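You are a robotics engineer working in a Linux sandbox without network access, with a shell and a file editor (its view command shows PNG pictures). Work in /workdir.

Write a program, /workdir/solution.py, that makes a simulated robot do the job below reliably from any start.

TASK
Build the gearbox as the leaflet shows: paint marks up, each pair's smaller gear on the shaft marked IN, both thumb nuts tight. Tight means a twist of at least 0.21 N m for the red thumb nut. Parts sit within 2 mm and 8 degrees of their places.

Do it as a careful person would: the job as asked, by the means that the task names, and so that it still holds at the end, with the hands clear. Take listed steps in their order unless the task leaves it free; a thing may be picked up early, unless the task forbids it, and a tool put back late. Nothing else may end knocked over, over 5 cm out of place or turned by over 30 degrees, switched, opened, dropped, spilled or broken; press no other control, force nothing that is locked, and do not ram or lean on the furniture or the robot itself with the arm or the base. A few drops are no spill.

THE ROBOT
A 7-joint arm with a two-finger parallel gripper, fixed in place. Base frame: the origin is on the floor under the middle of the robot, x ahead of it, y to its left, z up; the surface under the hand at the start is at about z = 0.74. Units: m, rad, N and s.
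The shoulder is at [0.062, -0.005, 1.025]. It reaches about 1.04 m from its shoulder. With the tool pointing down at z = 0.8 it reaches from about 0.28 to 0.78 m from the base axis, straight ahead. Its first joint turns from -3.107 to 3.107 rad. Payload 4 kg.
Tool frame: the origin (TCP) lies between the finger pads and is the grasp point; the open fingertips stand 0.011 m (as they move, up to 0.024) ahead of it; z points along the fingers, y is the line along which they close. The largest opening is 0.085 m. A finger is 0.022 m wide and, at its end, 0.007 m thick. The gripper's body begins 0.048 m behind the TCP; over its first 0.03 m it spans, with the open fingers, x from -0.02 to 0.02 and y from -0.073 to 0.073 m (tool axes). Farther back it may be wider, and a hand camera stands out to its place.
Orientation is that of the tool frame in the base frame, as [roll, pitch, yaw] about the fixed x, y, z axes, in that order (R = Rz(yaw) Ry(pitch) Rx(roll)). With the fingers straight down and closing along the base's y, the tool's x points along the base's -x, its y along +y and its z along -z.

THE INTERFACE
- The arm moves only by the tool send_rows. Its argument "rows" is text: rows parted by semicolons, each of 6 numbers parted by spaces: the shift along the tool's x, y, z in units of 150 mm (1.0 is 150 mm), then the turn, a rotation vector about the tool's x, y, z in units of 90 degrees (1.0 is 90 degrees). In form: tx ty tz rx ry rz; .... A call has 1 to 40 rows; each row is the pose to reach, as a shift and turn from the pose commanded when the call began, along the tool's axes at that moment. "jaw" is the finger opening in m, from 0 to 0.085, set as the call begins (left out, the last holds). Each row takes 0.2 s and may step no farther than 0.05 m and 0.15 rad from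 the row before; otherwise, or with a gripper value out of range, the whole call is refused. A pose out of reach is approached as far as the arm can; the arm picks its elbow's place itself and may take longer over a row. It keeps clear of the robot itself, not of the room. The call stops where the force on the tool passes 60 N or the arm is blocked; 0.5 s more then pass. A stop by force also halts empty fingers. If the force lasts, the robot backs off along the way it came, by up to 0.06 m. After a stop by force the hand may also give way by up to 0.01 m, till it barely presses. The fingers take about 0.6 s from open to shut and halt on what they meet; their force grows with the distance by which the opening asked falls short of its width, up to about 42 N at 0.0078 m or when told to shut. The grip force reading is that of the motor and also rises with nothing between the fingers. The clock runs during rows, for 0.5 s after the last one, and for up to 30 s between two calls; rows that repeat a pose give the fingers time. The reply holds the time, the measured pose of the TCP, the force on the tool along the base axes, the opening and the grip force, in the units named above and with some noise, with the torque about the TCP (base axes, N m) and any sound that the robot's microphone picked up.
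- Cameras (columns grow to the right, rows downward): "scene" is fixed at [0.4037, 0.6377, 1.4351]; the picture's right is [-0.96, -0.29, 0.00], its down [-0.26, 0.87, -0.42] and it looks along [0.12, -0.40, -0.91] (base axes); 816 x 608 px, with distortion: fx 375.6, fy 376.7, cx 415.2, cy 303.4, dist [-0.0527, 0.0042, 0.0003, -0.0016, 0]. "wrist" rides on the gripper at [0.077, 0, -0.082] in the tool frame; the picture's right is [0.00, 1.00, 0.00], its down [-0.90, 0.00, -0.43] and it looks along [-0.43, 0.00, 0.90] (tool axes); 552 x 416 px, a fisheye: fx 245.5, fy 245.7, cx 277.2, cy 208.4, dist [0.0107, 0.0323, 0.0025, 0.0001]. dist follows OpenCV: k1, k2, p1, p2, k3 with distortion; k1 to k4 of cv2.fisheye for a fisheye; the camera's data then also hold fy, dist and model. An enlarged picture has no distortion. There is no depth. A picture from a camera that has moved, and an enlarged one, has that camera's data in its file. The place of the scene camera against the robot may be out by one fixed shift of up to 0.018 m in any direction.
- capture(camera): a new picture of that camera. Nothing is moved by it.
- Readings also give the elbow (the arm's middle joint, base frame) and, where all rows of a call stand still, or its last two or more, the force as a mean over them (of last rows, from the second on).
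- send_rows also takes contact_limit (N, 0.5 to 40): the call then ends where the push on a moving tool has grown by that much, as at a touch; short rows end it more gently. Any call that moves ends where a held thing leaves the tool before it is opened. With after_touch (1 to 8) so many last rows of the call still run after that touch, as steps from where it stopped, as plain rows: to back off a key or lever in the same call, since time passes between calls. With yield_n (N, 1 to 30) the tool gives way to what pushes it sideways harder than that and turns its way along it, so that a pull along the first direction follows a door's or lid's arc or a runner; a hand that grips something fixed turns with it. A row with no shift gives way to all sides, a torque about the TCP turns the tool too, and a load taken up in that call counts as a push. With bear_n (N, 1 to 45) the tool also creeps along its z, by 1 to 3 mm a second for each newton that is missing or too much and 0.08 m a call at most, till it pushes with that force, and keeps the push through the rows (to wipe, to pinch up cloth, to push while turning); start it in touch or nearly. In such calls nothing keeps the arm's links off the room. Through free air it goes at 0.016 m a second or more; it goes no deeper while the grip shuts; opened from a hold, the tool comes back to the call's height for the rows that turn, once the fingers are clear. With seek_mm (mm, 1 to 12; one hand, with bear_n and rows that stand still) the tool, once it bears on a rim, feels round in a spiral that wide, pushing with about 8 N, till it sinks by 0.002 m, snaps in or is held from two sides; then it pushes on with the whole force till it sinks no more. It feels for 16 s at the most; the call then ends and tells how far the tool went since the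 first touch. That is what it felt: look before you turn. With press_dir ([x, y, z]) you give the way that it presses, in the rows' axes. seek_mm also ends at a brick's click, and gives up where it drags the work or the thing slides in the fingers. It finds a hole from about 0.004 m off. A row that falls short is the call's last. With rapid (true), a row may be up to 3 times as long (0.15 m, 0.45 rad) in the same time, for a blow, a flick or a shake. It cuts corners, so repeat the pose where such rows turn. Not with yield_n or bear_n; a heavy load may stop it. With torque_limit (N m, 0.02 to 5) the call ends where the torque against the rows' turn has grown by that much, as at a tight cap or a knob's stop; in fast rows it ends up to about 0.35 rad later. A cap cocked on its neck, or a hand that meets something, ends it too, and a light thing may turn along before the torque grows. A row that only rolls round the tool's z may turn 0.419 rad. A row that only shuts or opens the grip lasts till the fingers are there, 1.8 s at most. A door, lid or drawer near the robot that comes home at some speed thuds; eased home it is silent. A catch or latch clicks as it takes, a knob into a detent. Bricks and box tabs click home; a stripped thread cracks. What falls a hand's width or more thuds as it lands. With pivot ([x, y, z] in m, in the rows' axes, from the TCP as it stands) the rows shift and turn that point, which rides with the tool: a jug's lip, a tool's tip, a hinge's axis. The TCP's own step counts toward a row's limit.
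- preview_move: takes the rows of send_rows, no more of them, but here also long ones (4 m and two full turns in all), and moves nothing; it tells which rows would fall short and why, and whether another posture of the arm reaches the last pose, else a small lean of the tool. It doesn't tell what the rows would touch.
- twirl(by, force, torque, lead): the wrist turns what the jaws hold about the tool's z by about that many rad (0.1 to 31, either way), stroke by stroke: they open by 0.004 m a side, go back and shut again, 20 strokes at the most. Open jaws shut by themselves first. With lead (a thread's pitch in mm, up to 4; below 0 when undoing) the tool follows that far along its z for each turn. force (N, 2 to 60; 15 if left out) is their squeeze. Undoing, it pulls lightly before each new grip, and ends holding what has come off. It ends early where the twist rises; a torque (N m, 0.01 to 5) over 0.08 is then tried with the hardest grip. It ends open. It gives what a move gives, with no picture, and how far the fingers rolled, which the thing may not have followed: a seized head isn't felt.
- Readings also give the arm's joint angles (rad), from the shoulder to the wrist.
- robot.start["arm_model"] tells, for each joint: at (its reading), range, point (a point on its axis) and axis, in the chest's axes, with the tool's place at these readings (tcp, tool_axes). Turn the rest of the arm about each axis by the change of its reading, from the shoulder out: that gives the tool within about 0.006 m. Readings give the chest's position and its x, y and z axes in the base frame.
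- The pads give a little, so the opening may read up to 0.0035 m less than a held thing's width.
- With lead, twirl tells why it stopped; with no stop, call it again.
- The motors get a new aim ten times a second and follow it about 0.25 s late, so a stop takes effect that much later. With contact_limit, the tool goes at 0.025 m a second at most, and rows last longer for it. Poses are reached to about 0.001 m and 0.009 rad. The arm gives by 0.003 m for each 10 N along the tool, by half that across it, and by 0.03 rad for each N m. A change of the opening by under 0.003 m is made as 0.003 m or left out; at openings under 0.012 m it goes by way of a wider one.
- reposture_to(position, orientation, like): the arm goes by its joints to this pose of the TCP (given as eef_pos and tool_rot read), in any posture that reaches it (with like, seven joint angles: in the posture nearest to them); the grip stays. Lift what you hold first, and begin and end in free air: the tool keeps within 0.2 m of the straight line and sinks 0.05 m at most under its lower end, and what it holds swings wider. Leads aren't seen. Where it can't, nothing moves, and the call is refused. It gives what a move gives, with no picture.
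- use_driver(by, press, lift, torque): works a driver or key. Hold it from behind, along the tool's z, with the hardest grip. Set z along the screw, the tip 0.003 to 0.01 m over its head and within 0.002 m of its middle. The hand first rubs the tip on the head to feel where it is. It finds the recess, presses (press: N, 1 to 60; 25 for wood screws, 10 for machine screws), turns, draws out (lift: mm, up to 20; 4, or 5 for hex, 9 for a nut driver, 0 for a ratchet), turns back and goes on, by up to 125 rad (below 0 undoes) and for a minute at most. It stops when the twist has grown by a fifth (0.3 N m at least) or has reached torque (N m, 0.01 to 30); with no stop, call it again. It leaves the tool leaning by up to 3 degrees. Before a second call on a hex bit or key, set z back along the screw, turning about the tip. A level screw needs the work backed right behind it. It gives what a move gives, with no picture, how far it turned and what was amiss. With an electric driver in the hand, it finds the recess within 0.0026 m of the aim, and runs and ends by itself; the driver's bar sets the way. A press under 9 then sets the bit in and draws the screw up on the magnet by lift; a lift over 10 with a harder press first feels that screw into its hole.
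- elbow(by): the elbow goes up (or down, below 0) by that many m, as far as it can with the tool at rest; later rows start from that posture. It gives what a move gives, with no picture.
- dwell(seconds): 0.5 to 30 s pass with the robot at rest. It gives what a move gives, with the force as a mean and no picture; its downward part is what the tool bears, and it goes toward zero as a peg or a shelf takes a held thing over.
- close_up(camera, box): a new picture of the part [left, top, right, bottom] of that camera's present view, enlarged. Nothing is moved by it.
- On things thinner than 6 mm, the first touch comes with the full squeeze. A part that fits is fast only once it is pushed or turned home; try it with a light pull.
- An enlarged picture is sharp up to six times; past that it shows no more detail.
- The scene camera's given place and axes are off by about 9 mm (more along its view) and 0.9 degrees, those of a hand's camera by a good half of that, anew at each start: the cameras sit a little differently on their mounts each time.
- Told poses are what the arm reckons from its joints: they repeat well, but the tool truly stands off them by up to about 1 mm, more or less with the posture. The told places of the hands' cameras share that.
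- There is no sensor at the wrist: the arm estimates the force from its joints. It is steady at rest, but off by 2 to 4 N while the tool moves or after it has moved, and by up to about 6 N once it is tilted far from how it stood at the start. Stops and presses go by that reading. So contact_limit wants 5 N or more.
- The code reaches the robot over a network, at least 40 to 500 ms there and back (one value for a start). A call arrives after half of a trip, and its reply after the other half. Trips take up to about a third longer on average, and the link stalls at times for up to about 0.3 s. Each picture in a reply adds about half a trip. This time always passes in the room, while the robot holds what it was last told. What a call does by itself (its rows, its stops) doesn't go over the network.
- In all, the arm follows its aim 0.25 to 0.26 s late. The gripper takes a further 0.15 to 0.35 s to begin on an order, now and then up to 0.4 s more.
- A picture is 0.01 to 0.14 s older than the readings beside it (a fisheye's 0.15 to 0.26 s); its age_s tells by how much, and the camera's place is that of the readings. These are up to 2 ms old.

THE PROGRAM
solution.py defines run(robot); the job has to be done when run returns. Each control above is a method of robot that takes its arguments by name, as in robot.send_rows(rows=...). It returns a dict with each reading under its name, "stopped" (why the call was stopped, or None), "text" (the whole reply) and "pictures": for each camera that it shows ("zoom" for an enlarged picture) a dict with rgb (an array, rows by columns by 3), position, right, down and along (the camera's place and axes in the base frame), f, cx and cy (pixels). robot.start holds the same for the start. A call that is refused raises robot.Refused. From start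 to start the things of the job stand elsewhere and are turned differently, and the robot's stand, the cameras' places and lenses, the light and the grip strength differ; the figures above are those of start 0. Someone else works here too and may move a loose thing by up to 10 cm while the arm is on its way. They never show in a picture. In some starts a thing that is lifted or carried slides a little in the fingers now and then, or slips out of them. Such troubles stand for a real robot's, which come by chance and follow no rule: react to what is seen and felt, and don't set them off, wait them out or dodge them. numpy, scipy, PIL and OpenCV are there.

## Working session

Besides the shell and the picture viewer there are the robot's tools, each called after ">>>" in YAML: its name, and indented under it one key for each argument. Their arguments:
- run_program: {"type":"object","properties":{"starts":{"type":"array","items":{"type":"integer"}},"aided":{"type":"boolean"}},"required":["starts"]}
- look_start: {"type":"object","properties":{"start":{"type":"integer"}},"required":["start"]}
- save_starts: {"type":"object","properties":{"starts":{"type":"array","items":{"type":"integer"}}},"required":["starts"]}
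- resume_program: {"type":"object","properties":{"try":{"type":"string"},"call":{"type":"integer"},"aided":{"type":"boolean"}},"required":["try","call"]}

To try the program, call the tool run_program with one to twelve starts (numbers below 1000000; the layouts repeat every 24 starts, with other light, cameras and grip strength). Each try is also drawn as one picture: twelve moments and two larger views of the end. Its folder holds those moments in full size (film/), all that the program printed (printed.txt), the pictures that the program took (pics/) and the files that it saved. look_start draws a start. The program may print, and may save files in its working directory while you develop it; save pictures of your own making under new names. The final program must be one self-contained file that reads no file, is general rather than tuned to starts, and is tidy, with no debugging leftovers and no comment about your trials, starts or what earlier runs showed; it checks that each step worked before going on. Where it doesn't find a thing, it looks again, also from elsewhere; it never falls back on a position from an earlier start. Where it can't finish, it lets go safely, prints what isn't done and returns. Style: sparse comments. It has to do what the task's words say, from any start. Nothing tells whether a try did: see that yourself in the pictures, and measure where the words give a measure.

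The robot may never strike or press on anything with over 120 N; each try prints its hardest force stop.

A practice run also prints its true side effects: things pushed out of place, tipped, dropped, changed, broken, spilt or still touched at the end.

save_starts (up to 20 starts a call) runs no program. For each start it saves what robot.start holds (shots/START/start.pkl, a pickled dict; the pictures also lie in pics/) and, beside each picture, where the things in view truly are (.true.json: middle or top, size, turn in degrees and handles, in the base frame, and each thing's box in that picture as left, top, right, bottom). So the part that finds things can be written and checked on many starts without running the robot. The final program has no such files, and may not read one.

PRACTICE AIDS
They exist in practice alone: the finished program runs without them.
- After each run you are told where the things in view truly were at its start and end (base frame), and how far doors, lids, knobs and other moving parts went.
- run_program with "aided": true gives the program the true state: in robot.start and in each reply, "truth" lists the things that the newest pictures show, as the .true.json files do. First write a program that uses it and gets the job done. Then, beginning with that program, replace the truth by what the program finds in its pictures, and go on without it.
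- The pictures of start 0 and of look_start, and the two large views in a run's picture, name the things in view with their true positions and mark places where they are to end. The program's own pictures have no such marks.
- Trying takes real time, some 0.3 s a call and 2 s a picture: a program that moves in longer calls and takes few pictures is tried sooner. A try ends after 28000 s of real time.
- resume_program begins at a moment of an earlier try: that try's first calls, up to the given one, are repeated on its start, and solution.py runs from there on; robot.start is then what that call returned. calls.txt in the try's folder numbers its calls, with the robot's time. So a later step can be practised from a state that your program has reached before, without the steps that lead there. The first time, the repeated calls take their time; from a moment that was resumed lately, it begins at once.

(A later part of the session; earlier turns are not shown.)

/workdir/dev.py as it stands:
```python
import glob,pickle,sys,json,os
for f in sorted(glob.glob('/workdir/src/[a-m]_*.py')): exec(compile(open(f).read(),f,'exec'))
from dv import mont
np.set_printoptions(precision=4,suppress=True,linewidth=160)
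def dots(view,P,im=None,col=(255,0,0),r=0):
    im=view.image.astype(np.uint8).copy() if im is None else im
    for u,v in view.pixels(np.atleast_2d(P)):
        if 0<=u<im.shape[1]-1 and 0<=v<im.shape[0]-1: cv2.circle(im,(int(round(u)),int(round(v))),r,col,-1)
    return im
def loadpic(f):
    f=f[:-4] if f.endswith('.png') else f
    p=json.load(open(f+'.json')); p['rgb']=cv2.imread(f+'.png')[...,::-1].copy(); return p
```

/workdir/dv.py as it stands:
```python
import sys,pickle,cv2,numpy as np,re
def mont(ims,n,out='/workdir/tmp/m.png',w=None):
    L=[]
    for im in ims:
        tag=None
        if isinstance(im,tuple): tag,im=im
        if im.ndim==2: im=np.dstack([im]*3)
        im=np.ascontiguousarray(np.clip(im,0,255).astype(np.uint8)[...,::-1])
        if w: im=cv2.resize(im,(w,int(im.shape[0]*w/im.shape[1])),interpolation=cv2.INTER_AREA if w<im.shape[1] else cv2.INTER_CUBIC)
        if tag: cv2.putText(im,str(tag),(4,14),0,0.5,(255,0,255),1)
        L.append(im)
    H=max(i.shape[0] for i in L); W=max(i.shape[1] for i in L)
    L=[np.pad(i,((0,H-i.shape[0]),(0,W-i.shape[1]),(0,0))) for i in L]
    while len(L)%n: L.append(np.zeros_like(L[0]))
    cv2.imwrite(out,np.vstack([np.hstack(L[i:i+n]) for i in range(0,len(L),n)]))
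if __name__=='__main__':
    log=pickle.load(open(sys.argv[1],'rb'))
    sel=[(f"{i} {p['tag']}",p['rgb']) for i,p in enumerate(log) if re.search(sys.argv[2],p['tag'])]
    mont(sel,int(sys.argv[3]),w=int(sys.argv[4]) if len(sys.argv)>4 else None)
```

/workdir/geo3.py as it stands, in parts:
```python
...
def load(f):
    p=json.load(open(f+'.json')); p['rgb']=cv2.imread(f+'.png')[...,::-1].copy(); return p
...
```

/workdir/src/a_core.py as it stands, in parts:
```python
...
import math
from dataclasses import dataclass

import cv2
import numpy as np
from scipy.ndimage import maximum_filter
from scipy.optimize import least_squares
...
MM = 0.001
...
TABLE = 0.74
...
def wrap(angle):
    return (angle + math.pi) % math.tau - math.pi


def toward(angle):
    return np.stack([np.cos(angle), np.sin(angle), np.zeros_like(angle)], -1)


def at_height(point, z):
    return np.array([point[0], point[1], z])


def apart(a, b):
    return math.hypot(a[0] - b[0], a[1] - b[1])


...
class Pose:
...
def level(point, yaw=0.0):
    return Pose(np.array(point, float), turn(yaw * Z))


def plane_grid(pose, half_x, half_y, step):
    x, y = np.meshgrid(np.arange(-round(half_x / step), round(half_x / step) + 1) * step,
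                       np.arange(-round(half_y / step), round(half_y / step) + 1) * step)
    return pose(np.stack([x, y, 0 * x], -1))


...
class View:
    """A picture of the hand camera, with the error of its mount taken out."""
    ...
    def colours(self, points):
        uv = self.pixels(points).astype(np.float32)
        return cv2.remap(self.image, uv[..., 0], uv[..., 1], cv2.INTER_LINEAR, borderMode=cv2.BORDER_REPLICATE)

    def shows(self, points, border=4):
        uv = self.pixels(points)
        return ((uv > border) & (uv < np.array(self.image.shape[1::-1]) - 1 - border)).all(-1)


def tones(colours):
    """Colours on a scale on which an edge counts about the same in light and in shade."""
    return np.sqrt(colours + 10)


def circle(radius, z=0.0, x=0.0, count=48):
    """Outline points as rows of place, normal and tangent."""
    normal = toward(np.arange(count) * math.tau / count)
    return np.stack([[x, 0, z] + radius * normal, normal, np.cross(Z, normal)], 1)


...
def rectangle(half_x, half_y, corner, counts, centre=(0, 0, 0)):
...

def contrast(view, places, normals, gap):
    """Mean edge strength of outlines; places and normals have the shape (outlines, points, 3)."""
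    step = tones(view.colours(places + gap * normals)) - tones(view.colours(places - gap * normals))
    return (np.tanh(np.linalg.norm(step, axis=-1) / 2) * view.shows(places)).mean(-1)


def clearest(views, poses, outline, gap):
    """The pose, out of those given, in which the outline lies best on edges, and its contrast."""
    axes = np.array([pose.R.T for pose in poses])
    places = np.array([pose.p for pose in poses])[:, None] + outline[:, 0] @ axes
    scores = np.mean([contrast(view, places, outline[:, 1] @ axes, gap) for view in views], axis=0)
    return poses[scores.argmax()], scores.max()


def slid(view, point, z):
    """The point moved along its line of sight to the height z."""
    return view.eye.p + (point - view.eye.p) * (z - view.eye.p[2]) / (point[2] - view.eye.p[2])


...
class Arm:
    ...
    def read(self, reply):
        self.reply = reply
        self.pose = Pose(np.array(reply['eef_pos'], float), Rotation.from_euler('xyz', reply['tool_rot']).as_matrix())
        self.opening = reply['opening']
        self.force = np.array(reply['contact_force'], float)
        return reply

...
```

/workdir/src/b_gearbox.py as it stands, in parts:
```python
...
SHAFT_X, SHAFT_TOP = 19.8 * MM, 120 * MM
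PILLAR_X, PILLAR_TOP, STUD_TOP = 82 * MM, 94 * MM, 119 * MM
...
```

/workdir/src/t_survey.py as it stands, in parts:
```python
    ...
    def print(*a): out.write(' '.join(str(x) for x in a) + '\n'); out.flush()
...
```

View /workdir/tmp/m.png

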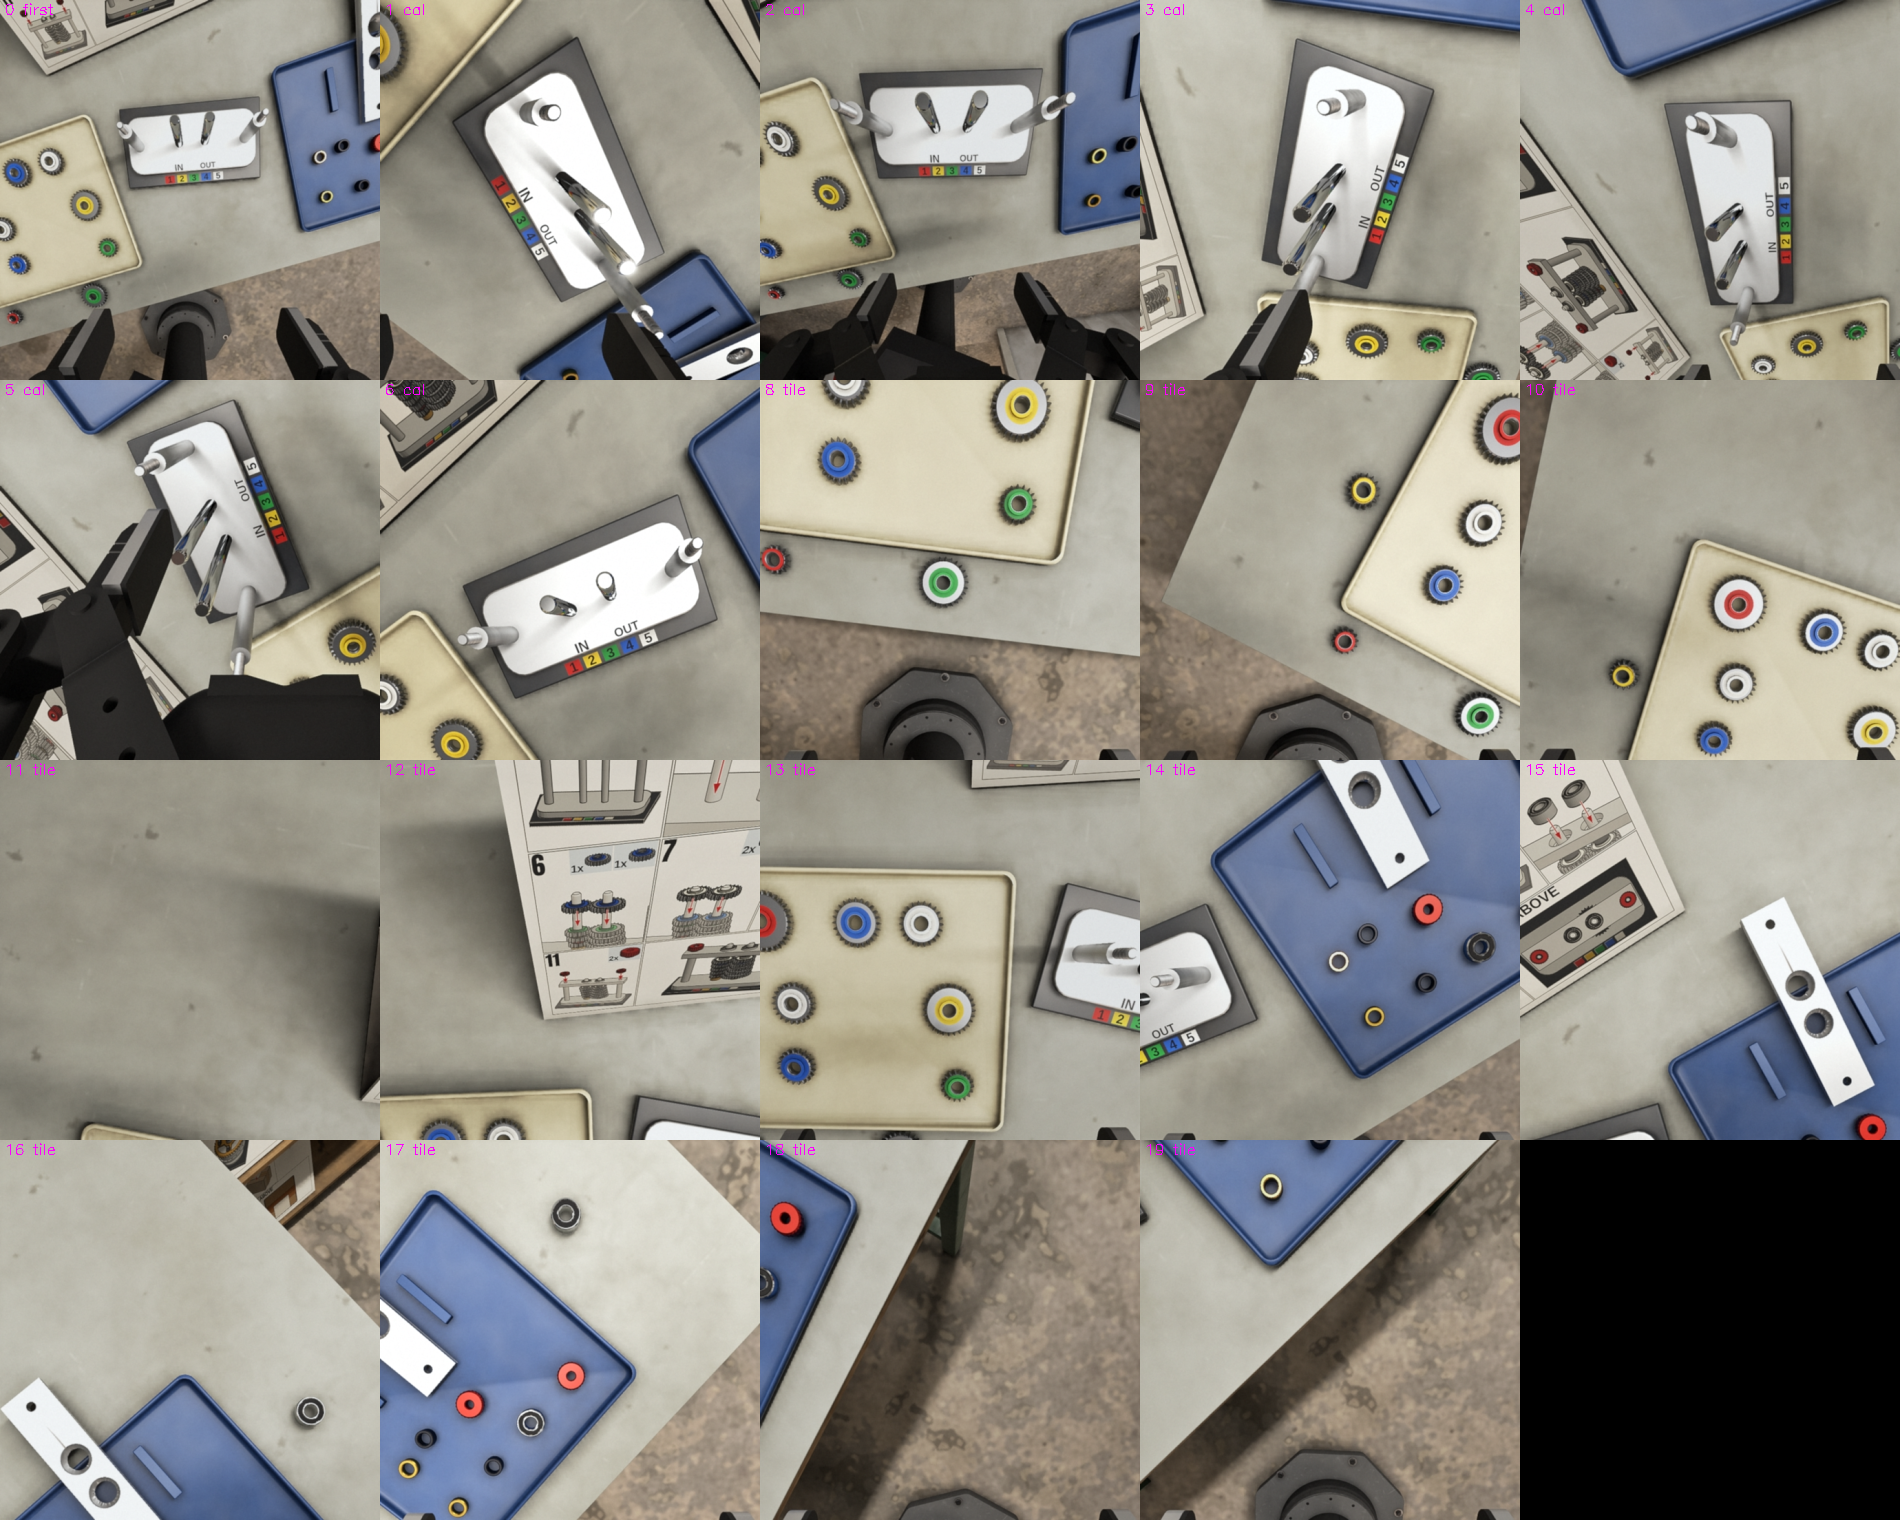

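```bash
cd /workdir && cat >> dev.py <<'E'
def loadlog(d):
    log=pickle.load(open(f'/workdir/runs/{d}/log.pkl','rb'))
    c=[p for p in log if p['tag']=='cal_result'][0]
    return log,c['mount'],Pose(c['p'],c['R'])
def truth_of(s):
    s=s%24
    T=json.load(open(f'/workdir/shots/{s}/pics/000_scene.true.json'))['things']
    for t in json.load(open(f'/workdir/shots/{s}/pics/000_wrist.true.json'))['things']:
        if not any(apart(t['centre'],u['centre'])<.005 for u in T): T.append(t)
    return T
E
cat > d3.py <<'E'
from dev import *
def ring_centres(view, centre, half, z=TABLE+0.014):
    step=0.5*MM
    grid = plane_grid(level(at_height(centre, z)), half, half, step)
    image = cv2.GaussianBlur(tones(view.colours(grid)), (0, 0), 0.8)
    slope = cv2.Sobel(image, -1, 1, 0) + 1j * cv2.Sobel(image, -1, 0, 1)
    field = (slope ** 2).sum(2)
    field = field / (np.abs(field) + 12) * view.shows(grid)
    y, x = np.mgrid[-30:31, -30:31] * step
    r = np.hypot(x, y)
    kernel = ((r > 5 * MM) & (r < 14.5 * MM)) * np.exp(-2j * np.arctan2(y, x)) / np.maximum(r, MM)
    kernel /= np.abs(kernel).sum()
    score = cv2.filter2D(field.real, -1, kernel.real) - cv2.filter2D(field.imag, -1, kernel.imag)
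    peaks = (score == maximum_filter(score, 31)) & (score > 0.2)
    return grid[peaks], score[peaks]
def foot(view,z=TABLE+0.014):
    d=view.eye.R@np.array([(276-view.lens['cx'])/view.lens['f'],(276-view.lens['cy'])/view.lens['f'],1])
    return view.eye.p+d*(z-view.eye.p[2])/d[2]
if __name__=='__main__':
  ims=[]
  for d in sys.argv[1:]:
    log,mount,box=loadlog(d)
    for i,p in enumerate(log):
        if p['tag']!='tile': continue
        v=View(p,mount)
        P,S=ring_centres(v,foot(v),0.25)
        for q,s in zip(P,S):
            if not v.shows(q,15): continue
            ims.append((s,f'{i} {s:.2f}',v.colours(plane_grid(level(q),.032,.032,.0005))))
  ims.sort(key=lambda t:-t[0])
  print(len(ims))
  mont([t[1:] for t in ims[:140]],14)
E
python3 d3.py 009_start0 009_start2 009_start12
```

```text
224
```

View /workdir/tmp/m.png

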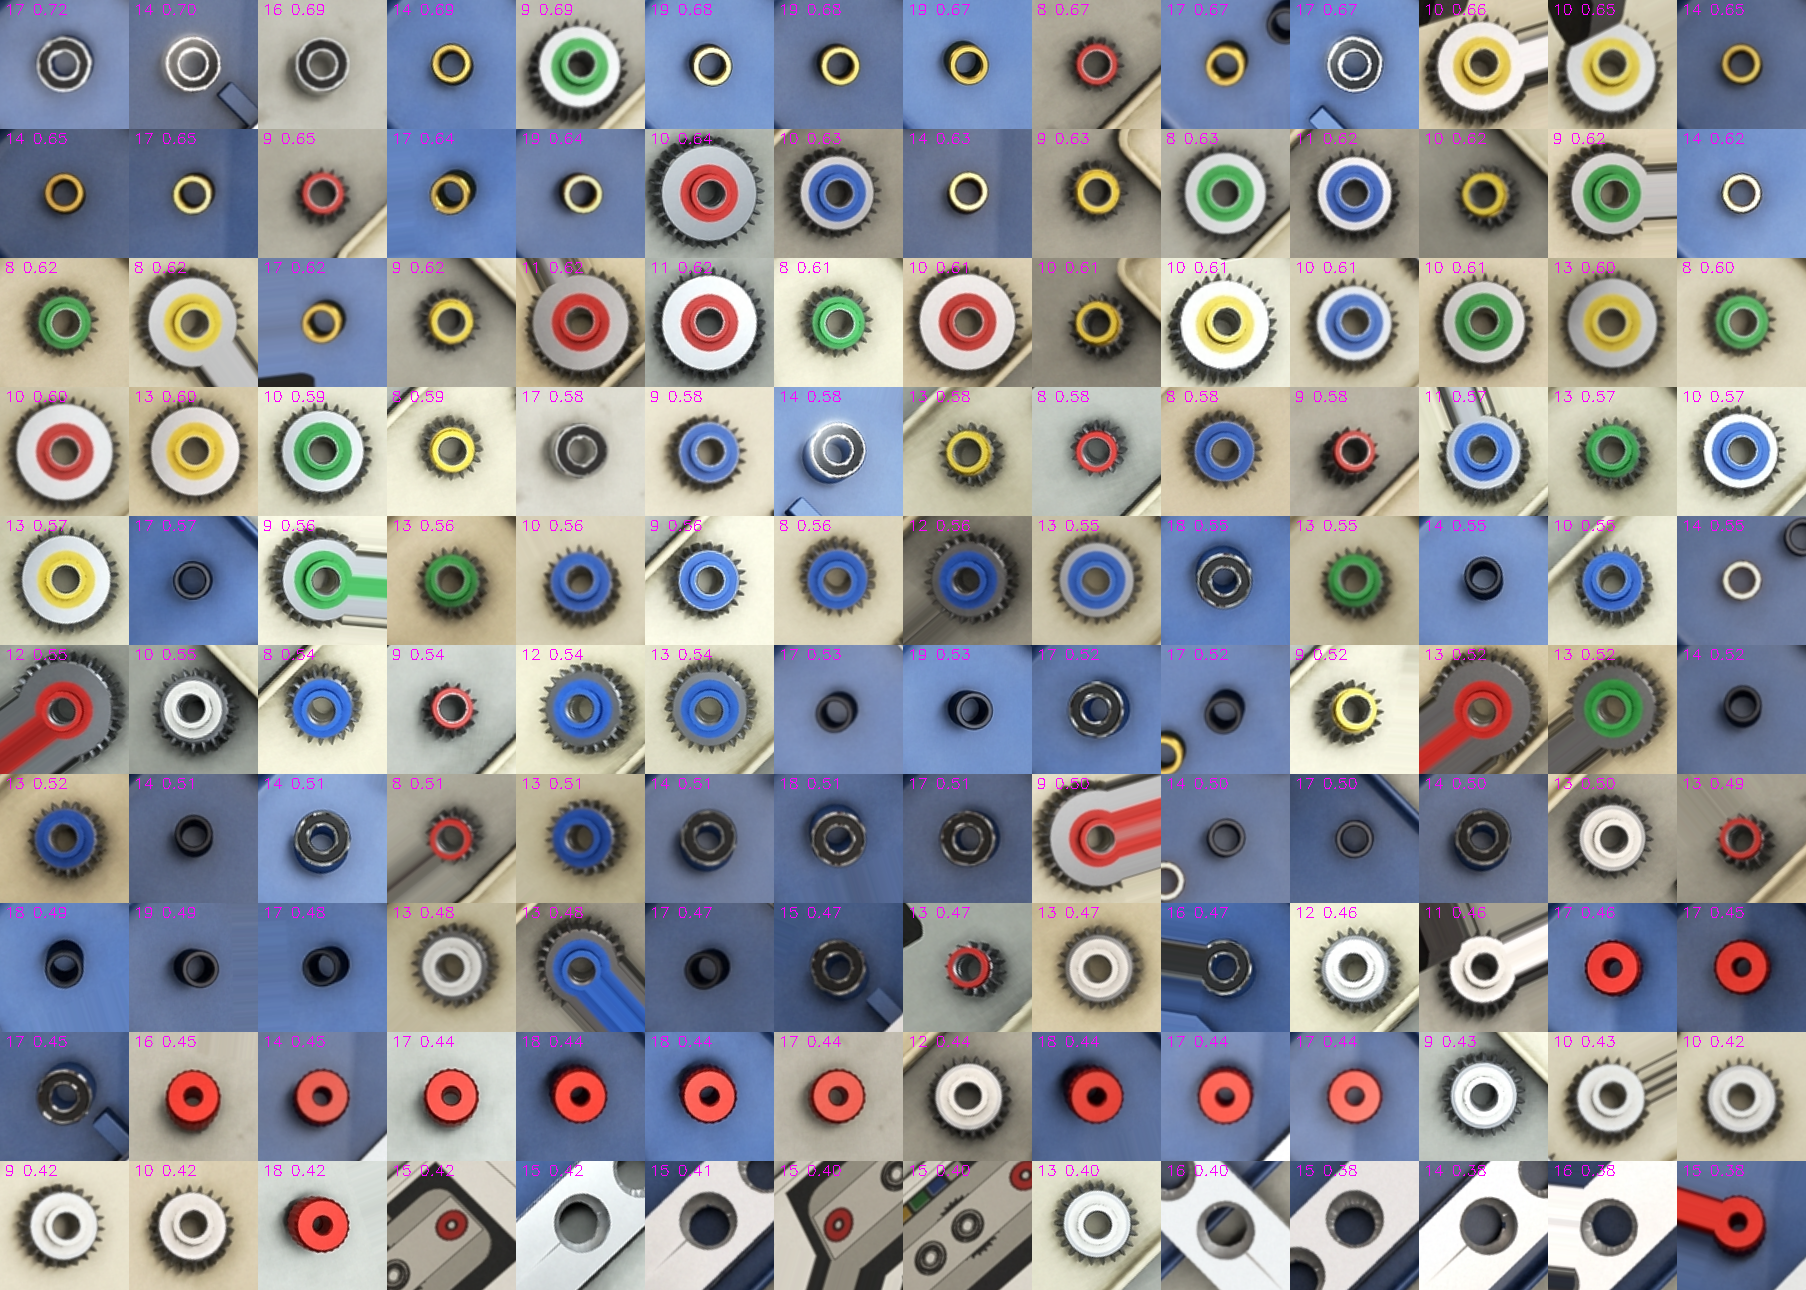

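```bash
cd /workdir && cat > src/c_rings.py <<'E'


# ---------------------------------------------------------------- ring-shaped parts
# A part's frame has its origin in the middle of its top face.

@dataclass(frozen=True)
class Kind:
    name: str
    radius: float
    height: float
    circles: tuple
    paint: str = ''
    teeth: int = 0

    def outline(self, count=48):
        return np.concatenate([circle(r * MM, z * MM, count=count) for r, z in self.circles])


def gear(name, paint, teeth):
    disc = ((14.3, -3),) if teeth > 22 else ()
    return Kind(name, 0.9 * (teeth + 2) * MM, 12 * MM, ((7.45, 0), (10, -0.2)) + disc, paint, teeth)


BUSH = Kind('bronze bush', 10 * MM, 9 * MM, ((6.2, -1), (9.95, -1)))
SPACER = Kind('black spacer', 9.5 * MM, 12 * MM, ((7.05, 0), (8.8, 0)))
BEARING = Kind('ball bearing', 14 * MM, 12 * MM, ((8.15, 0), (11.75, 0)))
NUT = Kind('thumb nut', 14 * MM, 12 * MM, ((5.25, 0), (12.35, 0)))
WHITE = gear('white gear', 'white', 22)
PAIRS = [(gear(f'small {paint} gear', paint, teeth), gear(f'large {paint} gear', paint, 44 - teeth))
         for paint, teeth in (('red', 14), ('yellow', 16), ('green', 18), ('blue', 20))] + [(WHITE, WHITE)]
GEARS = list(dict.fromkeys(kind for pair in PAIRS for kind in pair))
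HUES = {'red': 0, 'yellow': 48, 'green': 135, 'blue': 220}


def ring_centres(view, centre, half):
    """Places in the centre's plane round which the picture's edges run in circles, the clearest first."""
    grid = plane_grid(level(centre), half, half, MM / 2)
    image = cv2.GaussianBlur(tones(view.colours(grid)), (0, 0), 0.8)
    field = ((cv2.Sobel(image, -1, 1, 0) + 1j * cv2.Sobel(image, -1, 0, 1)) ** 2).sum(2)
    field = field / (np.abs(field) + 12) * view.shows(grid)
    y, x = np.mgrid[-30:31, -30:31] / 2
    r = np.hypot(x, y)
    kernel = ((r > 5) & (r < 14.5)) * np.exp(-2j * np.arctan2(y, x)) / np.maximum(r, 1)
    kernel /= np.abs(kernel).sum()
    score = cv2.filter2D(field.real, -1, kernel.real) - cv2.filter2D(field.imag, -1, kernel.imag)
    peaks = (score == maximum_filter(score, 31)) & (score > 0.25)
    return grid[peaks][np.argsort(-score[peaks])]


def band(view, pose, low, high, z=0.0, count=48):
    """The colours on circles between two radii given in mm."""
    around = toward(np.arange(count) * math.tau / count)
    return view.colours(pose((np.linspace(low, high, 3)[:, None, None] * around + z * Z) * MM))


def typical(colours):
    return np.median(colours.reshape(-1, 3), axis=0)


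def paint_of(colour):
    hue, saturation, value = cv2.cvtColor(np.float32([[colour]]), cv2.COLOR_RGB2HSV)[0, 0]
    if saturation * value < 30 or saturation < 0.27:
        return 'white'
    return min(HUES, key=lambda paint: abs(wrap(math.radians(hue - HUES[paint]))))


def tooth_wave(view, pose, teeth):
    """The wave that so many teeth make round the pitch circle, against the picture's other detail there."""
    ring = tones(band(view, pose, 0.9 * teeth - 0.6, 0.9 * teeth + 1.0, -5, 256)).mean(axis=(0, 2))
    waves = np.fft.rfft(ring) / len(ring)
    return waves[teeth] / (np.sqrt(np.mean(np.abs(np.delete(waves[8:45], teeth - 8)) ** 2)) + 0.02)
E
cat > d4.py <<'E'
from dev import *
from d3 import foot
for d in sys.argv[1:]:
    log,mount,box=loadlog(d); T=truth_of(int(d.split('start')[1]))
    rows=[]
    for i,p in enumerate(log):
        if p['tag']!='tile': continue
        v=View(p,mount)
        for q in ring_centres(v,foot(v),0.25):
            if not v.shows(q,25): continue
            t=min(T,key=lambda t:apart(t['centre'],q)); name=t['name'] if apart(t['centre'],q)<.006 else '?'
            P=level(q)
            hub=typical(band(v,P,7.8,9))
            tw=[abs(tooth_wave(v,P,n)) for n in range(14,31,2)]
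            rows.append(f"{name[:16]:16s} {i:2d} {q[:2]} {paint_of(hub):6s} {hub.astype(int)} {typical(band(v,P,10.5,11.5)).astype(int)} {typical(band(v,P,17,19)).astype(int)} N={14+2*np.argmax(tw)} {max(tw):.1f} {sorted(tw)[-2]:.1f}")
    print('\n'.join(sorted(rows)))
E
python3 d4.py 009_start0 | cut -c1-130
```

```text
?                12 [0.6362 0.5937] white  [212 202 186] [215 204 188] [216 205 189] N=16 1.4 1.1
?                13 [0.4788 0.2933] red    [145 105  99] [146 133 121] [172 166 147] N=20 2.1 1.8
?                13 [0.4903 0.2793] yellow [141 131 101] [138 129 121] [166 160 142] N=22 2.5 2.0
?                14 [ 0.6819 -0.0177] white  [43 41 39] [43 40 38] [ 98 107 130] N=14 0.4 0.3
?                14 [0.5034 0.2643] white  [50 59 45] [101 101  65] [134 129 117] N=18 2.2 1.9
?                14 [0.5164 0.2488] white  [52 59 73] [62 87 73] [134 130 117] N=18 2.6 1.9
?                14 [0.5314 0.2313] white  [70 67 65] [86 81 77] [130 126 116] N=14 1.9 1.7
?                14 [0.6939 0.1188] white  [134 131 125] [104 101  98] [104 110 130] N=26 0.6 0.5
?                14 [0.7609 0.1433] white  [65 66 73] [106 102  99] [254 254 253] N=16 0.9 0.8
?                14 [0.7894 0.1153] white  [59 60 66] [114 109 105] [254 254 253] N=14 0.6 0.4
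?                15 [0.6936 0.1182] white  [39 37 35] [37 35 33] [ 59  73 103] N=16 0.9 0.6
?                15 [0.7541 0.3602] white  [144 136 124] [123 116 104] [123 117 104] N=20 0.8 0.6
?                15 [0.7606 0.1422] white  [28 31 39] [104 102 100] [231 226 224] N=16 0.8 0.6
?                15 [0.7826 0.3337] white  [148 139 127] [149 139 126] [126 119 106] N=22 0.8 0.7
?                15 [0.7891 0.1147] white  [33 36 43] [112 108 106] [232 227 225] N=14 0.8 0.7
?                15 [0.8006 0.3167] white  [152 143 130] [152 142 129] [128 121 108] N=30 0.8 0.6
?                15 [0.8281 0.2902] white  [154 144 131] [129 122 109] [105 100  88] N=28 0.6 0.6
?                15 [0.8771 0.4197] white  [66 61 54] [162 154 144] [199 189 176] N=14 1.5 1.0
?                16 [ 0.871 -0.077] red    [249  68  56] [244  72  61] [179 173 156] N=14 0.3 0.2
?                17 [ 0.6812 -0.0183] white  [50 47 45] [38 36 34] [ 77  87 111] N=14 0.9 0.5
?                17 [ 0.7247 -0.0618] red    [225  57  47] [221  60  50] [67 76 95] N=16 0.4 0.2
?                17 [ 0.8707 -0.0763] red    [242 102  87] [238 104  89] [172 166 150] N=16 0.6 0.3
?                17 [0.6932 0.1187] white  [46 43 41] [43 40 39] [ 72  85 114] N=16 1.0 0.5
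?                17 [0.7892 0.1152] white  [45 51 62] [128 121 118] [233 228 223] N=16 0.8 0.8
?                18 [ 0.6815 -0.0181] white  [58 55 52] [50 48 46] [ 76  92 127] N=14 1.3 0.6
?                18 [ 0.7265 -0.0606] red    [254  78  64] [252  81  68] [ 77  93 127] N=20 0.5 0.3
black spacer     14 [0.6389 0.0263] white  [12 16 26] [58 64 79] [ 89 101 130] N=16 0.3 0.3
black spacer     17 [ 0.7812 -0.0288] white  [91 89 93] [ 70  81 105] [ 82  99 133] N=18 0.4 0.3
black spacer     17 [0.6412 0.0232] white  [ 6  9 19] [58 68 90] [ 79  93 125] N=14 0.3 0.3
black spacer     19 [0.6364 0.0239] white  [ 7 11 23] [72 78 88] [ 96 113 150] N=14 0.3 0.2
bronze bush      14 [0.5969 0.0673] yellow [201 161  84] [70 70 75] [ 80  92 121] N=20 0.4 0.4
bronze bush      14 [0.7049 0.0328] white  [226 219 171] [ 97  99 103] [103 114 141] N=18 0.4 0.3
bronze bush      17 [0.7062 0.0307] yellow [231 221 148] [75 82 90] [ 84  98 132] N=18 0.5 0.4
bronze bush      19 [0.5954 0.0659] yellow [215 199 131] [88 93 93] [101 117 154] N=14 0.4 0.3
large blue marke 10 [0.3824 0.6329] blue   [ 77 114 188] [ 61  95 174] [167 163 161] N=26 2.5 1.6
large blue marke 11 [0.3835 0.6338] blue   [ 86 118 192] [ 66  99 177] [194 190 188] N=24 3.0 1.3
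large blue marke 12 [0.3847 0.6322] blue   [ 50  85 160] [ 33  65 136] [88 86 85] N=26 2.8 1.1
large green mark  9 [0.2473 0.5211] green  [ 83 166  91] [ 64 143  72] [202 199 196] N=28 2.1 2.0
large green mark 10 [0.2474 0.5214] green  [ 83 155  88] [ 61 131  66] [211 208 205] N=26 4.4 1.9
large green mark 13 [0.2473 0.5218] green  [ 66 154  77] [ 44 130  54] [99 98 95] N=26 1.7 1.7
large red marked 10 [0.3154 0.5979] red    [199  79  73] [186  62  55] [230 226 223] N=30 4.2 0.3
large red marked 11 [0.3155 0.5978] red    [193  69  63] [179  52  46] [179 175 172] N=30 1.9 1.8
large yellow mar 10 [0.3744 0.4019] yellow [233 209 109] [221 191  78] [244 239 236] N=28 1.6 1.5
large yellow mar 13 [0.3728 0.4028] yellow [232 204  92] [216 183  62] [221 217 214] N=28 5.9 2.2
small blue marke  8 [0.2729 0.3846] blue   [ 75 113 187] [ 59  93 171] [89 83 69] N=20 2.2 1.3
small blue marke 13 [0.2723 0.3848] blue   [ 51  82 149] [ 35  64 133] [81 75 62] N=20 1.9 1.5
small green mark  8 [0.3239 0.3386] green  [ 94 173 100] [ 73 150  79] [156 145 116] N=18 2.9 2.4
small green mark 13 [0.3243 0.3388] green  [ 75 150  82] [ 54 125  61] [135 123  97] N=18 2.3 1.9
small red marked  8 [0.2374 0.3181] red    [202  80  74] [76 49 44] [145 139 125] N=14 2.7 1.3
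small red marked  9 [0.2368 0.3191] red    [212 101  94] [87 52 47] [158 152 138] N=14 1.7 1.5
small yellow mar  9 [0.1053 0.5071] yellow [234 206  86] [139 113  54] [126 121 110] N=14 2.8 2.0
small yellow mar 10 [0.1064 0.5069] yellow [217 186  73] [106  89  37] [91 87 77] N=14 2.2 0.9
white marked gea 10 [0.3104 0.4659] white  [239 232 225] [225 217 208] [94 89 75] N=22 3.7 1.6
white marked gea 12 [0.5012 0.5057] white  [244 236 227] [225 217 207] [62 60 57] N=22 1.7 0.8
white marked gea 13 [0.3088 0.4658] white  [238 230 221] [218 211 200] [94 88 73] N=22 1.7 0.9
white marked gea 13 [0.4998 0.5048] white  [247 240 231] [230 223 212] [70 68 62] N=22 3.8 2.7
```

```bash
cd /workdir && python3 - <<'E'
s=open('src/c_rings.py').read()
s=s[:s.index('def tooth_wave')]
s+='''def roughness(view, pose, kind):
    """How plainly teeth stand all round the gear's pitch circle."""
    pitch = 0.9 * kind.teeth
    ring = tones(band(view, pose, pitch - 1.2, pitch + 1.2, -5, 8 * kind.teeth)).mean(2)
    wave = (ring - ring.mean(1, keepdims=True)) * np.exp(1j * np.arange(ring.shape[1]) * math.tau / 8)
    per_tooth = np.abs(uniform_filter1d(wave, 16, mode='wrap')).max(0)
    return np.percentile(per_tooth, 35) / np.median(ring)


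def radial_edges(view, pose, radii):
    """For each radius in mm, how plain an edge the circle has."""
    around = toward(np.arange(48) * math.tau / 48)
    places = pose(np.multiply.outer(radii, around) * MM)
    return contrast(view, places, around @ pose.R.T, 0.6 * MM)
'''
open('src/c_rings.py','w').write(s)
s=open('src/a_core.py').read()
s=s.replace('import maximum_filter','import maximum_filter, uniform_filter1d')
open('src/a_core.py','w').write(s)
E
cat > d4.py <<'E'
from dev import *
from d3 import foot
rows=[]
for d in sys.argv[1:]:
    log,mount,box=loadlog(d); T=truth_of(int(d.split('start')[1]))
    for i,p in enumerate(log):
        if p['tag']!='tile': continue
        v=View(p,mount)
        for q in ring_centres(v,foot(v),0.25):
            if not v.shows(q,35): continue
            t=min(T,key=lambda t:apart(t['centre'],q)); name=t['name'] if apart(t['centre'],q)<.006 else '?'
            P=level(q)
            hub=typical(band(v,P,7.8,9))
            pt=paint_of(hub)
            R=[(round(roughness(v,P,k)*100,1),k.teeth) for k in GEARS if k.paint==pt]
            rows.append((name[:12],max(R),min(R)))
import collections
D=collections.defaultdict(list)
for n,a,b in rows: D[n].append((a,b))
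for n in sorted(D):
    print(n, 'best',sorted(float(a[0]) for a,b in D[n])[::-1][:14], set(a[1] for a,b in D[n]),'other',max(b[0] for a,b in D[n]))
E
python3 d4.py 009_start0 009_start2 009_start12 | cut -c1-170
```

```text
? best [5.3, 4.7, 3.7, 3.4, 3.3, 3.3, 3.0, 2.7, 2.7, 2.7, 2.7, 2.5, 2.2, 2.0] {20, 22, 14} other 4.7
black spacer best [0.3, 0.2, 0.2, 0.2, 0.2, 0.2, 0.1, 0.1, 0.1, 0.1, 0.1] {22} other 0.3
bronze bush best [0.3, 0.3, 0.3, 0.3, 0.3, 0.2, 0.2, 0.2, 0.2, 0.2, 0.2, 0.1] {16, 28, 22} other 0.2
large blue m best [8.1, 6.9, 5.8, 5.5, 4.8, 4.2, 4.2] {24} other 1.4
large green  best [7.6, 4.7, 4.5, 3.0] {26} other 0.3
large red ma best [8.0, 6.6, 4.0, 3.4] {30} other 1.0
large yellow best [7.5, 4.5, 4.5, 3.7, 2.9] {28} other 0.5
small blue m best [6.7, 6.5, 6.3, 5.5, 5.4, 5.0, 4.6, 4.4] {20} other 1.8
small green  best [6.3, 5.6, 5.4, 5.0, 4.8, 4.1] {18} other 0.3
small red ma best [7.6, 6.3, 6.3, 4.7, 4.6, 3.6] {14} other 0.2
small yellow best [7.1, 7.0, 4.7, 4.7, 4.6, 3.2] {16} other 0.3
white marked best [7.3, 6.9, 6.3, 5.8, 5.4, 5.3, 5.2, 5.1, 4.8, 4.5, 4.1, 3.9] {22} other 7.3
```

```bash
cd /workdir && python3 - <<'E'
s=open('src/c_rings.py').read()
s=s[:s.index('def radial_edges')]
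s+='''def looks_like(view, pose, kind):
    """Whether the colours round this pose are those of the kind."""
    if kind.teeth:
        return paint_of(typical(band(view, pose, 7.8, 9.2))) == kind.paint and roughness(view, pose, kind) > 0.02
    low, high = {BUSH: (7, 9), SPACER: (7, 9.2), BEARING: (8.8, 11.2), NUT: (6.2, 11.2)}[kind]
    face = np.median(band(view, pose, low, high), axis=0)
    r, g, b = face.T
    around = typical(band(view, pose, 1.2 * kind.radius / MM + 2, 1.2 * kind.radius / MM + 5))
    if kind is NUT:
        return np.mean(r > 1.4 * np.maximum(g, b)) > 0.9
    if kind is BUSH:
        return np.mean((r > b + 8) & (r < 1.6 * g) & (r > 0.9 * g)) > 0.7 and np.median(r) > 0.6 * around[0]
    dark = np.mean(face.max(1) < 0.8 * around.max()) > 0.8 and np.median(np.ptp(face, axis=1)) < 25
    beside = np.median(band(view, pose, 11, 12.5), axis=0)
    return dark and (kind is BEARING or np.mean(np.abs(tones(beside) - tones(around)).max(1) < 2) > 0.45)


def identify(view, centre):
    """The kind of part that stands at this place, its pose and how plain its edges are; or None."""
    found = []
    for kind in GEARS + [NUT, BUSH, SPACER, BEARING]:
        if kind.teeth and not looks_like(view, level(centre), kind):
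            continue
        top = slid(view, centre, centre[2] + kind.height - 12 * MM)
        places = plane_grid(level(top), 2 * MM, 2 * MM, MM / 2).reshape(-1, 3)
        pose, score = clearest([view], [level(place) for place in places], kind.outline(24), 0.6 * MM)
        if looks_like(view, pose, kind) and view.shows(pose(circle(kind.radius)[:, 0])).all():
            found.append((kind, pose, score + (10 * roughness(view, pose, kind) + 1 if kind.teeth else 0)))
    return max(found, key=lambda item: item[2], default=None)
'''
open('src/c_rings.py','w').write(s)
E
cat > d4.py <<'E'
from dev import *
from d3 import foot
import time
ims=[]
for d in sys.argv[1:]:
    log,mount,box=loadlog(d); T=truth_of(int(d.split('start')[1]))
    for i,p in enumerate(log):
        if p['tag']!='tile': continue
        v=View(p,mount)
        for q in ring_centres(v,foot(v),0.25):
            if not v.shows(q,25): continue
            t=min(T,key=lambda t:apart(t['centre'],q)); name=t['name'] if apart(t['centre'],q)<.006 else '?'
            r=identify(v,q)
            nm=r[0].name if r else 'None'
            if nm==name.replace(' marked','') and r[0].teeth: continue
            ims.append((nm,-(r[2] if r else 0),f'{nm[:7]} {r[2] if r else 0:.2f}',v.colours(plane_grid(r[1] if r else level(q),.032,.032,.0005))))
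ims.sort(key=lambda t:t[:2])
mont([t[2:] for t in ims],14)
E
time python3 d4.py 009_start0 009_start2 009_start12 | cut -c1-170
```

```text
real	0m11.011s
user	0m10.499s
sys	0m0.869s
```

View /workdir/tmp/m.png

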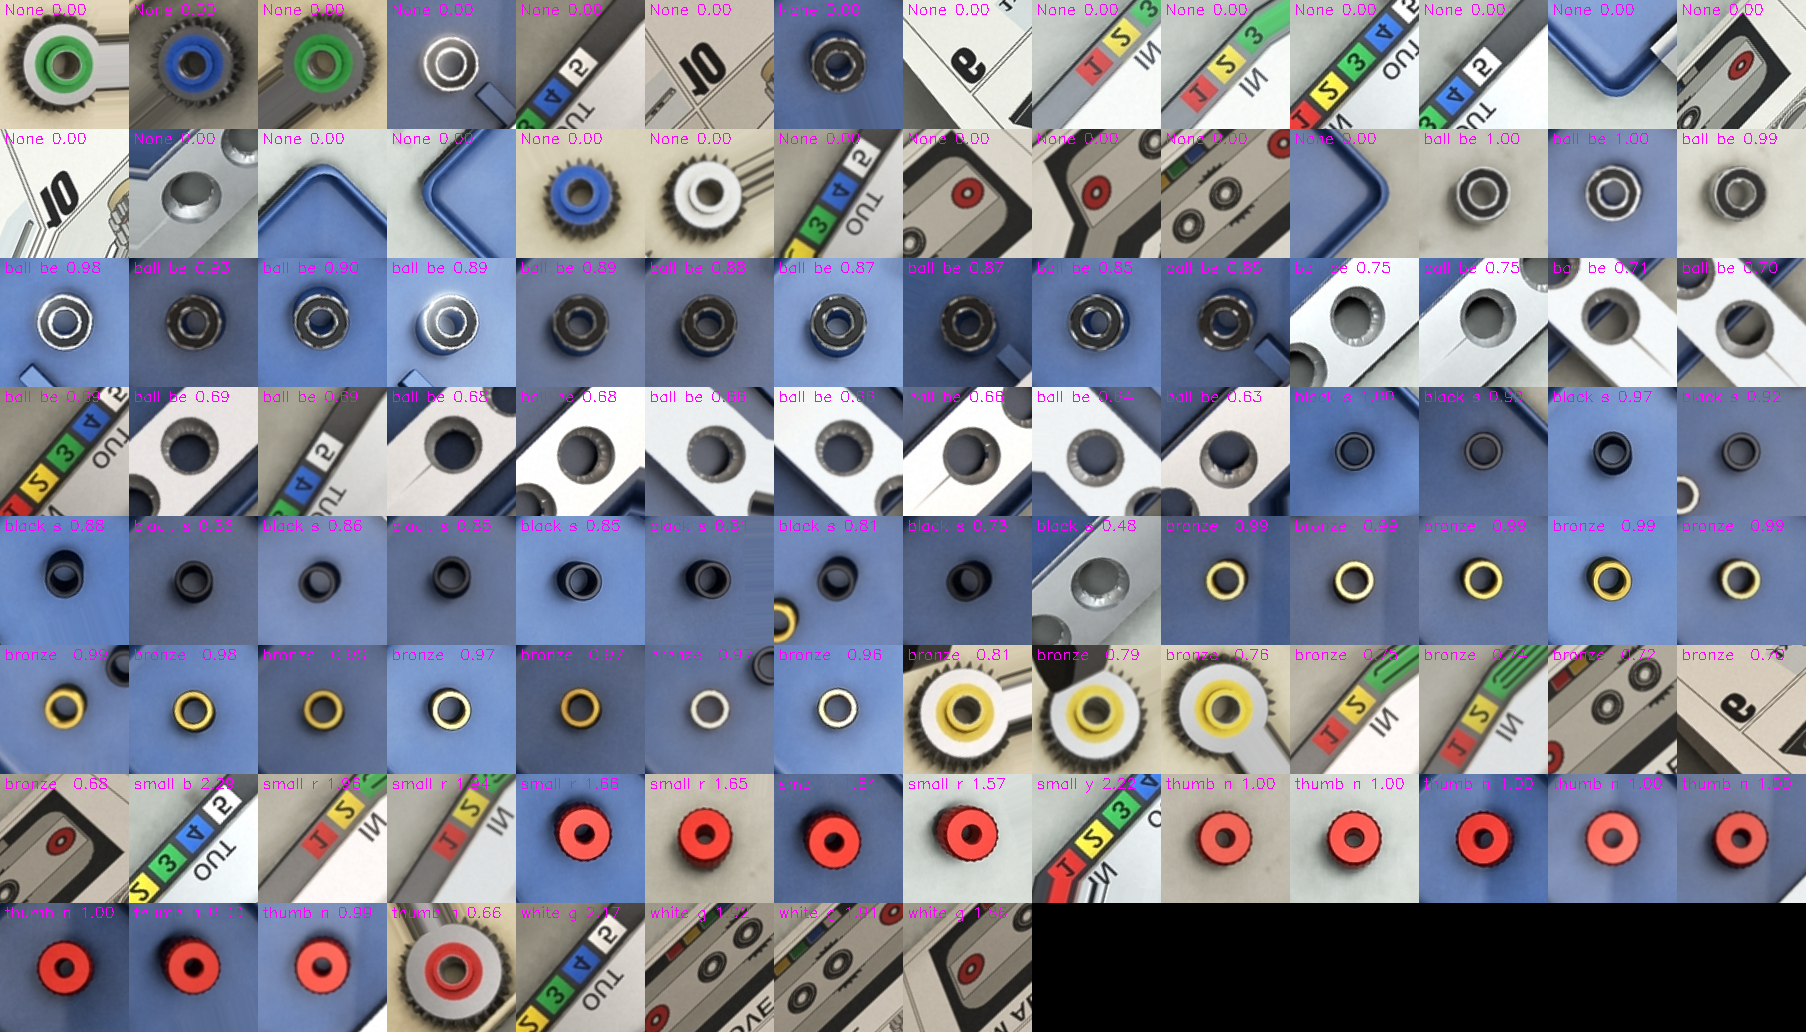

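```bash
cd /workdir && python3 - <<'E'
s=open('src/a_core.py').read()
a=s.index('def contrast('); b=s.index('def slid(')
s=s[:a]+'''def contrast(view, places, normals, tangents, gap):
    """How plainly edges run along outlines; the arrays have the shape (outlines, points, 3)."""
    across, along = (np.linalg.norm(tones(view.colours(places + gap * way)) - tones(view.colours(places - gap * way)),
                                    axis=-1) for way in (normals, tangents))
    return ((across ** 2 - along ** 2) / (across ** 2 + along ** 2 + 0.5) * view.shows(places)).mean(-1)


def clearest(views, poses, outline, gap):
    """The pose, out of those given, in which the outline lies best on edges, and its contrast."""
    axes = np.array([pose.R.T for pose in poses])
    places = np.array([pose.p for pose in poses])[:, None] + outline[:, 0] @ axes
    scores = np.mean([contrast(view, places, outline[:, 1] @ axes, outline[:, 2] @ axes, gap) for view in views], 0)
    return poses[scores.argmax()], scores.max()


def shifted(pose, half, step):
    return [Pose(place, pose.R) for place in plane_grid(pose, half, half, step).reshape(-1, 3)]


'''+s[b:]
open('src/a_core.py','w').write(s)
s=open('src/c_rings.py').read()
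s=s.replace('def ring_centres(view, centre, half):','def ring_centres(view, centre, half, radii=(5, 14.5)):').replace('(r > 5) & (r < 14.5)','(r > radii[0]) & (r < radii[1])')
s=s[:s.index('def looks_like')]
s+='''def looks_like(view, pose, kind):
    """Whether the colours round this pose are those of the kind."""
    low, high = {BUSH: (7, 9), SPACER: (7, 9.2), BEARING: (9, 11), NUT: (6.2, 11.2)}.get(kind, (8, 9.2))
    face = np.median(band(view, pose, low, high), axis=0)
    colour = typical(face)
    if kind is BUSH:
        r, g, b = face.T
        return np.mean((r > b + 5) & (r < 1.6 * g) & (r > 0.9 * g)) > 0.7 and colour[0] > 60
    if np.mean(np.abs(tones(face) - tones(colour)).max(1) < 2.5) < 0.75:
        return False
    if kind.teeth:
        return paint_of(colour) == kind.paint and roughness(view, pose, kind) > 0.018
    if kind is NUT:
        r, g, b = np.r_[band(view, pose, 5.8, 6.4), band(view, pose, 10.8, 11.6)].T
        return np.mean(r > 1.3 * np.maximum(g, b)) > 0.9
    around = typical(band(view, pose, 1.2 * kind.radius / MM + 2, 1.2 * kind.radius / MM + 5))
    if np.ptp(colour) > 25 or colour.max() > around.max():
        return False
    beside = np.median(band(view, pose, 11, 12.5), axis=0)
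    return kind is BEARING or np.mean(np.abs(tones(beside) - tones(around)).max(1) < 2) > 0.45


def identify(view, centre):
    """The kind of part that stands at this place, its pose and how plain its edges are; or None."""
    if not view.shows(centre + circle(30 * MM, -5 * MM)[:, 0]).all():
        return None
    found = []
    for kind in GEARS + [NUT, BUSH, SPACER, BEARING]:
        top = level(slid(view, centre, centre[2] + kind.height - 12 * MM))
        if kind.teeth and paint_of(typical(band(view, top, 8, 9.2))) != kind.paint:
            continue
        pose, score = clearest([view], shifted(top, 2 * MM, MM / 2), kind.outline(24), 0.6 * MM)
        if score > 0.4 and looks_like(view, pose, kind):
            rank = 1 + roughness(view, pose, kind) if kind.teeth else 2 * score if kind is NUT else score
            found.append((rank, (kind, pose, score)))
    return max(found, key=lambda item: item[0])[1] if found else None


# ---------------------------------------------------------------- the bearing plate
# Its frame: origin in the middle of its top face, x along it.

PLATE_HALF = np.array([98, 22]) * MM
PLATE_THICK = 12 * MM
SEAT_RADIUS, STUD_HOLE = 14.1 * MM, 4.5 * MM
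PLATE_HOLES = np.concatenate([circle(SEAT_RADIUS, x=s * SHAFT_X, count=40) for s in (-1, 1)]
                             + [circle(STUD_HOLE, x=s * PILLAR_X, count=20) for s in (-1, 1)])
PLATE_OUTLINE = np.concatenate([PLATE_HOLES, rectangle(*PLATE_HALF, 4 * MM, (30, 8))])


def find_plate(view, centre, half):
    """The bearing plate's rough pose from its two seats, and how plain it is."""
    seats = ring_centres(view, centre, half, (12.9, 15.3))[:30]
    pairs = [(a, b) for a, b in combinations(seats, 2) if abs(apart(a, b) - 2 * SHAFT_X) < 4 * MM]
    poses = [pose for a, b in pairs for more in (-0.03, -0.015, 0, 0.015, 0.03)
             for pose in shifted(level((a + b) / 2, math.atan2(*(b - a)[1::-1]) + more), MM, MM)]
    return clearest([view], poses, PLATE_OUTLINE, MM) if poses else (None, 0.0)
'''
open('src/c_rings.py','w').write(s)
s=open('src/a_core.py').read()
s=s.replace('from dataclasses import dataclass\n','from dataclasses import dataclass\nfrom itertools import combinations\n')
open('src/a_core.py','w').write(s)
E
cat > d4.py <<'E'
from dev import *
from d3 import foot
import time
ims=[]; pl=[]; gs=[]
for d in sys.argv[1:]:
    log,mount,box=loadlog(d); T=truth_of(int(d.split('start')[1]))
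    for i,p in enumerate(log):
        if p['tag']!='tile': continue
        v=View(p,mount)
        P,sc=find_plate(v,foot(v,TABLE+.024),0.25)
        if P: pl.append((-sc,f'{sc:.2f}',v.colours(plane_grid(P,.105,.03,.0005))))
        for q in ring_centres(v,foot(v),0.25):
            t=min(T,key=lambda t:apart(t['centre'],q)); name=t['name'] if apart(t['centre'],q)<.006 else '?'
            r=identify(v,q)
            if not v.shows(q + circle(30 * MM, -5 * MM)[:, 0]).all(): continue
            nm=r[0].name if r else 'None'
            if nm==name.replace(' marked','') and r[0].teeth: gs.append(r[2]); continue
            ims.append((nm,-(r[2] if r else 0),f'{nm[:7]} {r[2] if r else 0:.2f}',v.colours(plane_grid(r[1] if r else level(q),.032,.032,.0005))))
ims.sort(key=lambda t:t[:2]); pl.sort(key=lambda t:t[0])
print(np.sort(gs)[:20])
mont([t[2:] for t in ims],14)
mont([t[1:] for t in pl],4,out='tmp/m2.png')
E
time python3 d4.py 009_start0 009_start2 009_start12 | cut -c1-170
```

```text
[0.6359 0.6789 0.7134 0.7154 0.7176 0.7186 0.7326 0.7337 0.7549 0.7599 0.7638 0.7647 0.7666 0.7669 0.7766 0.7814 0.787  0.7883 0.7931 0.7958]
real	0m21.109s
user	0m20.276s
sys	0m1.501s
```

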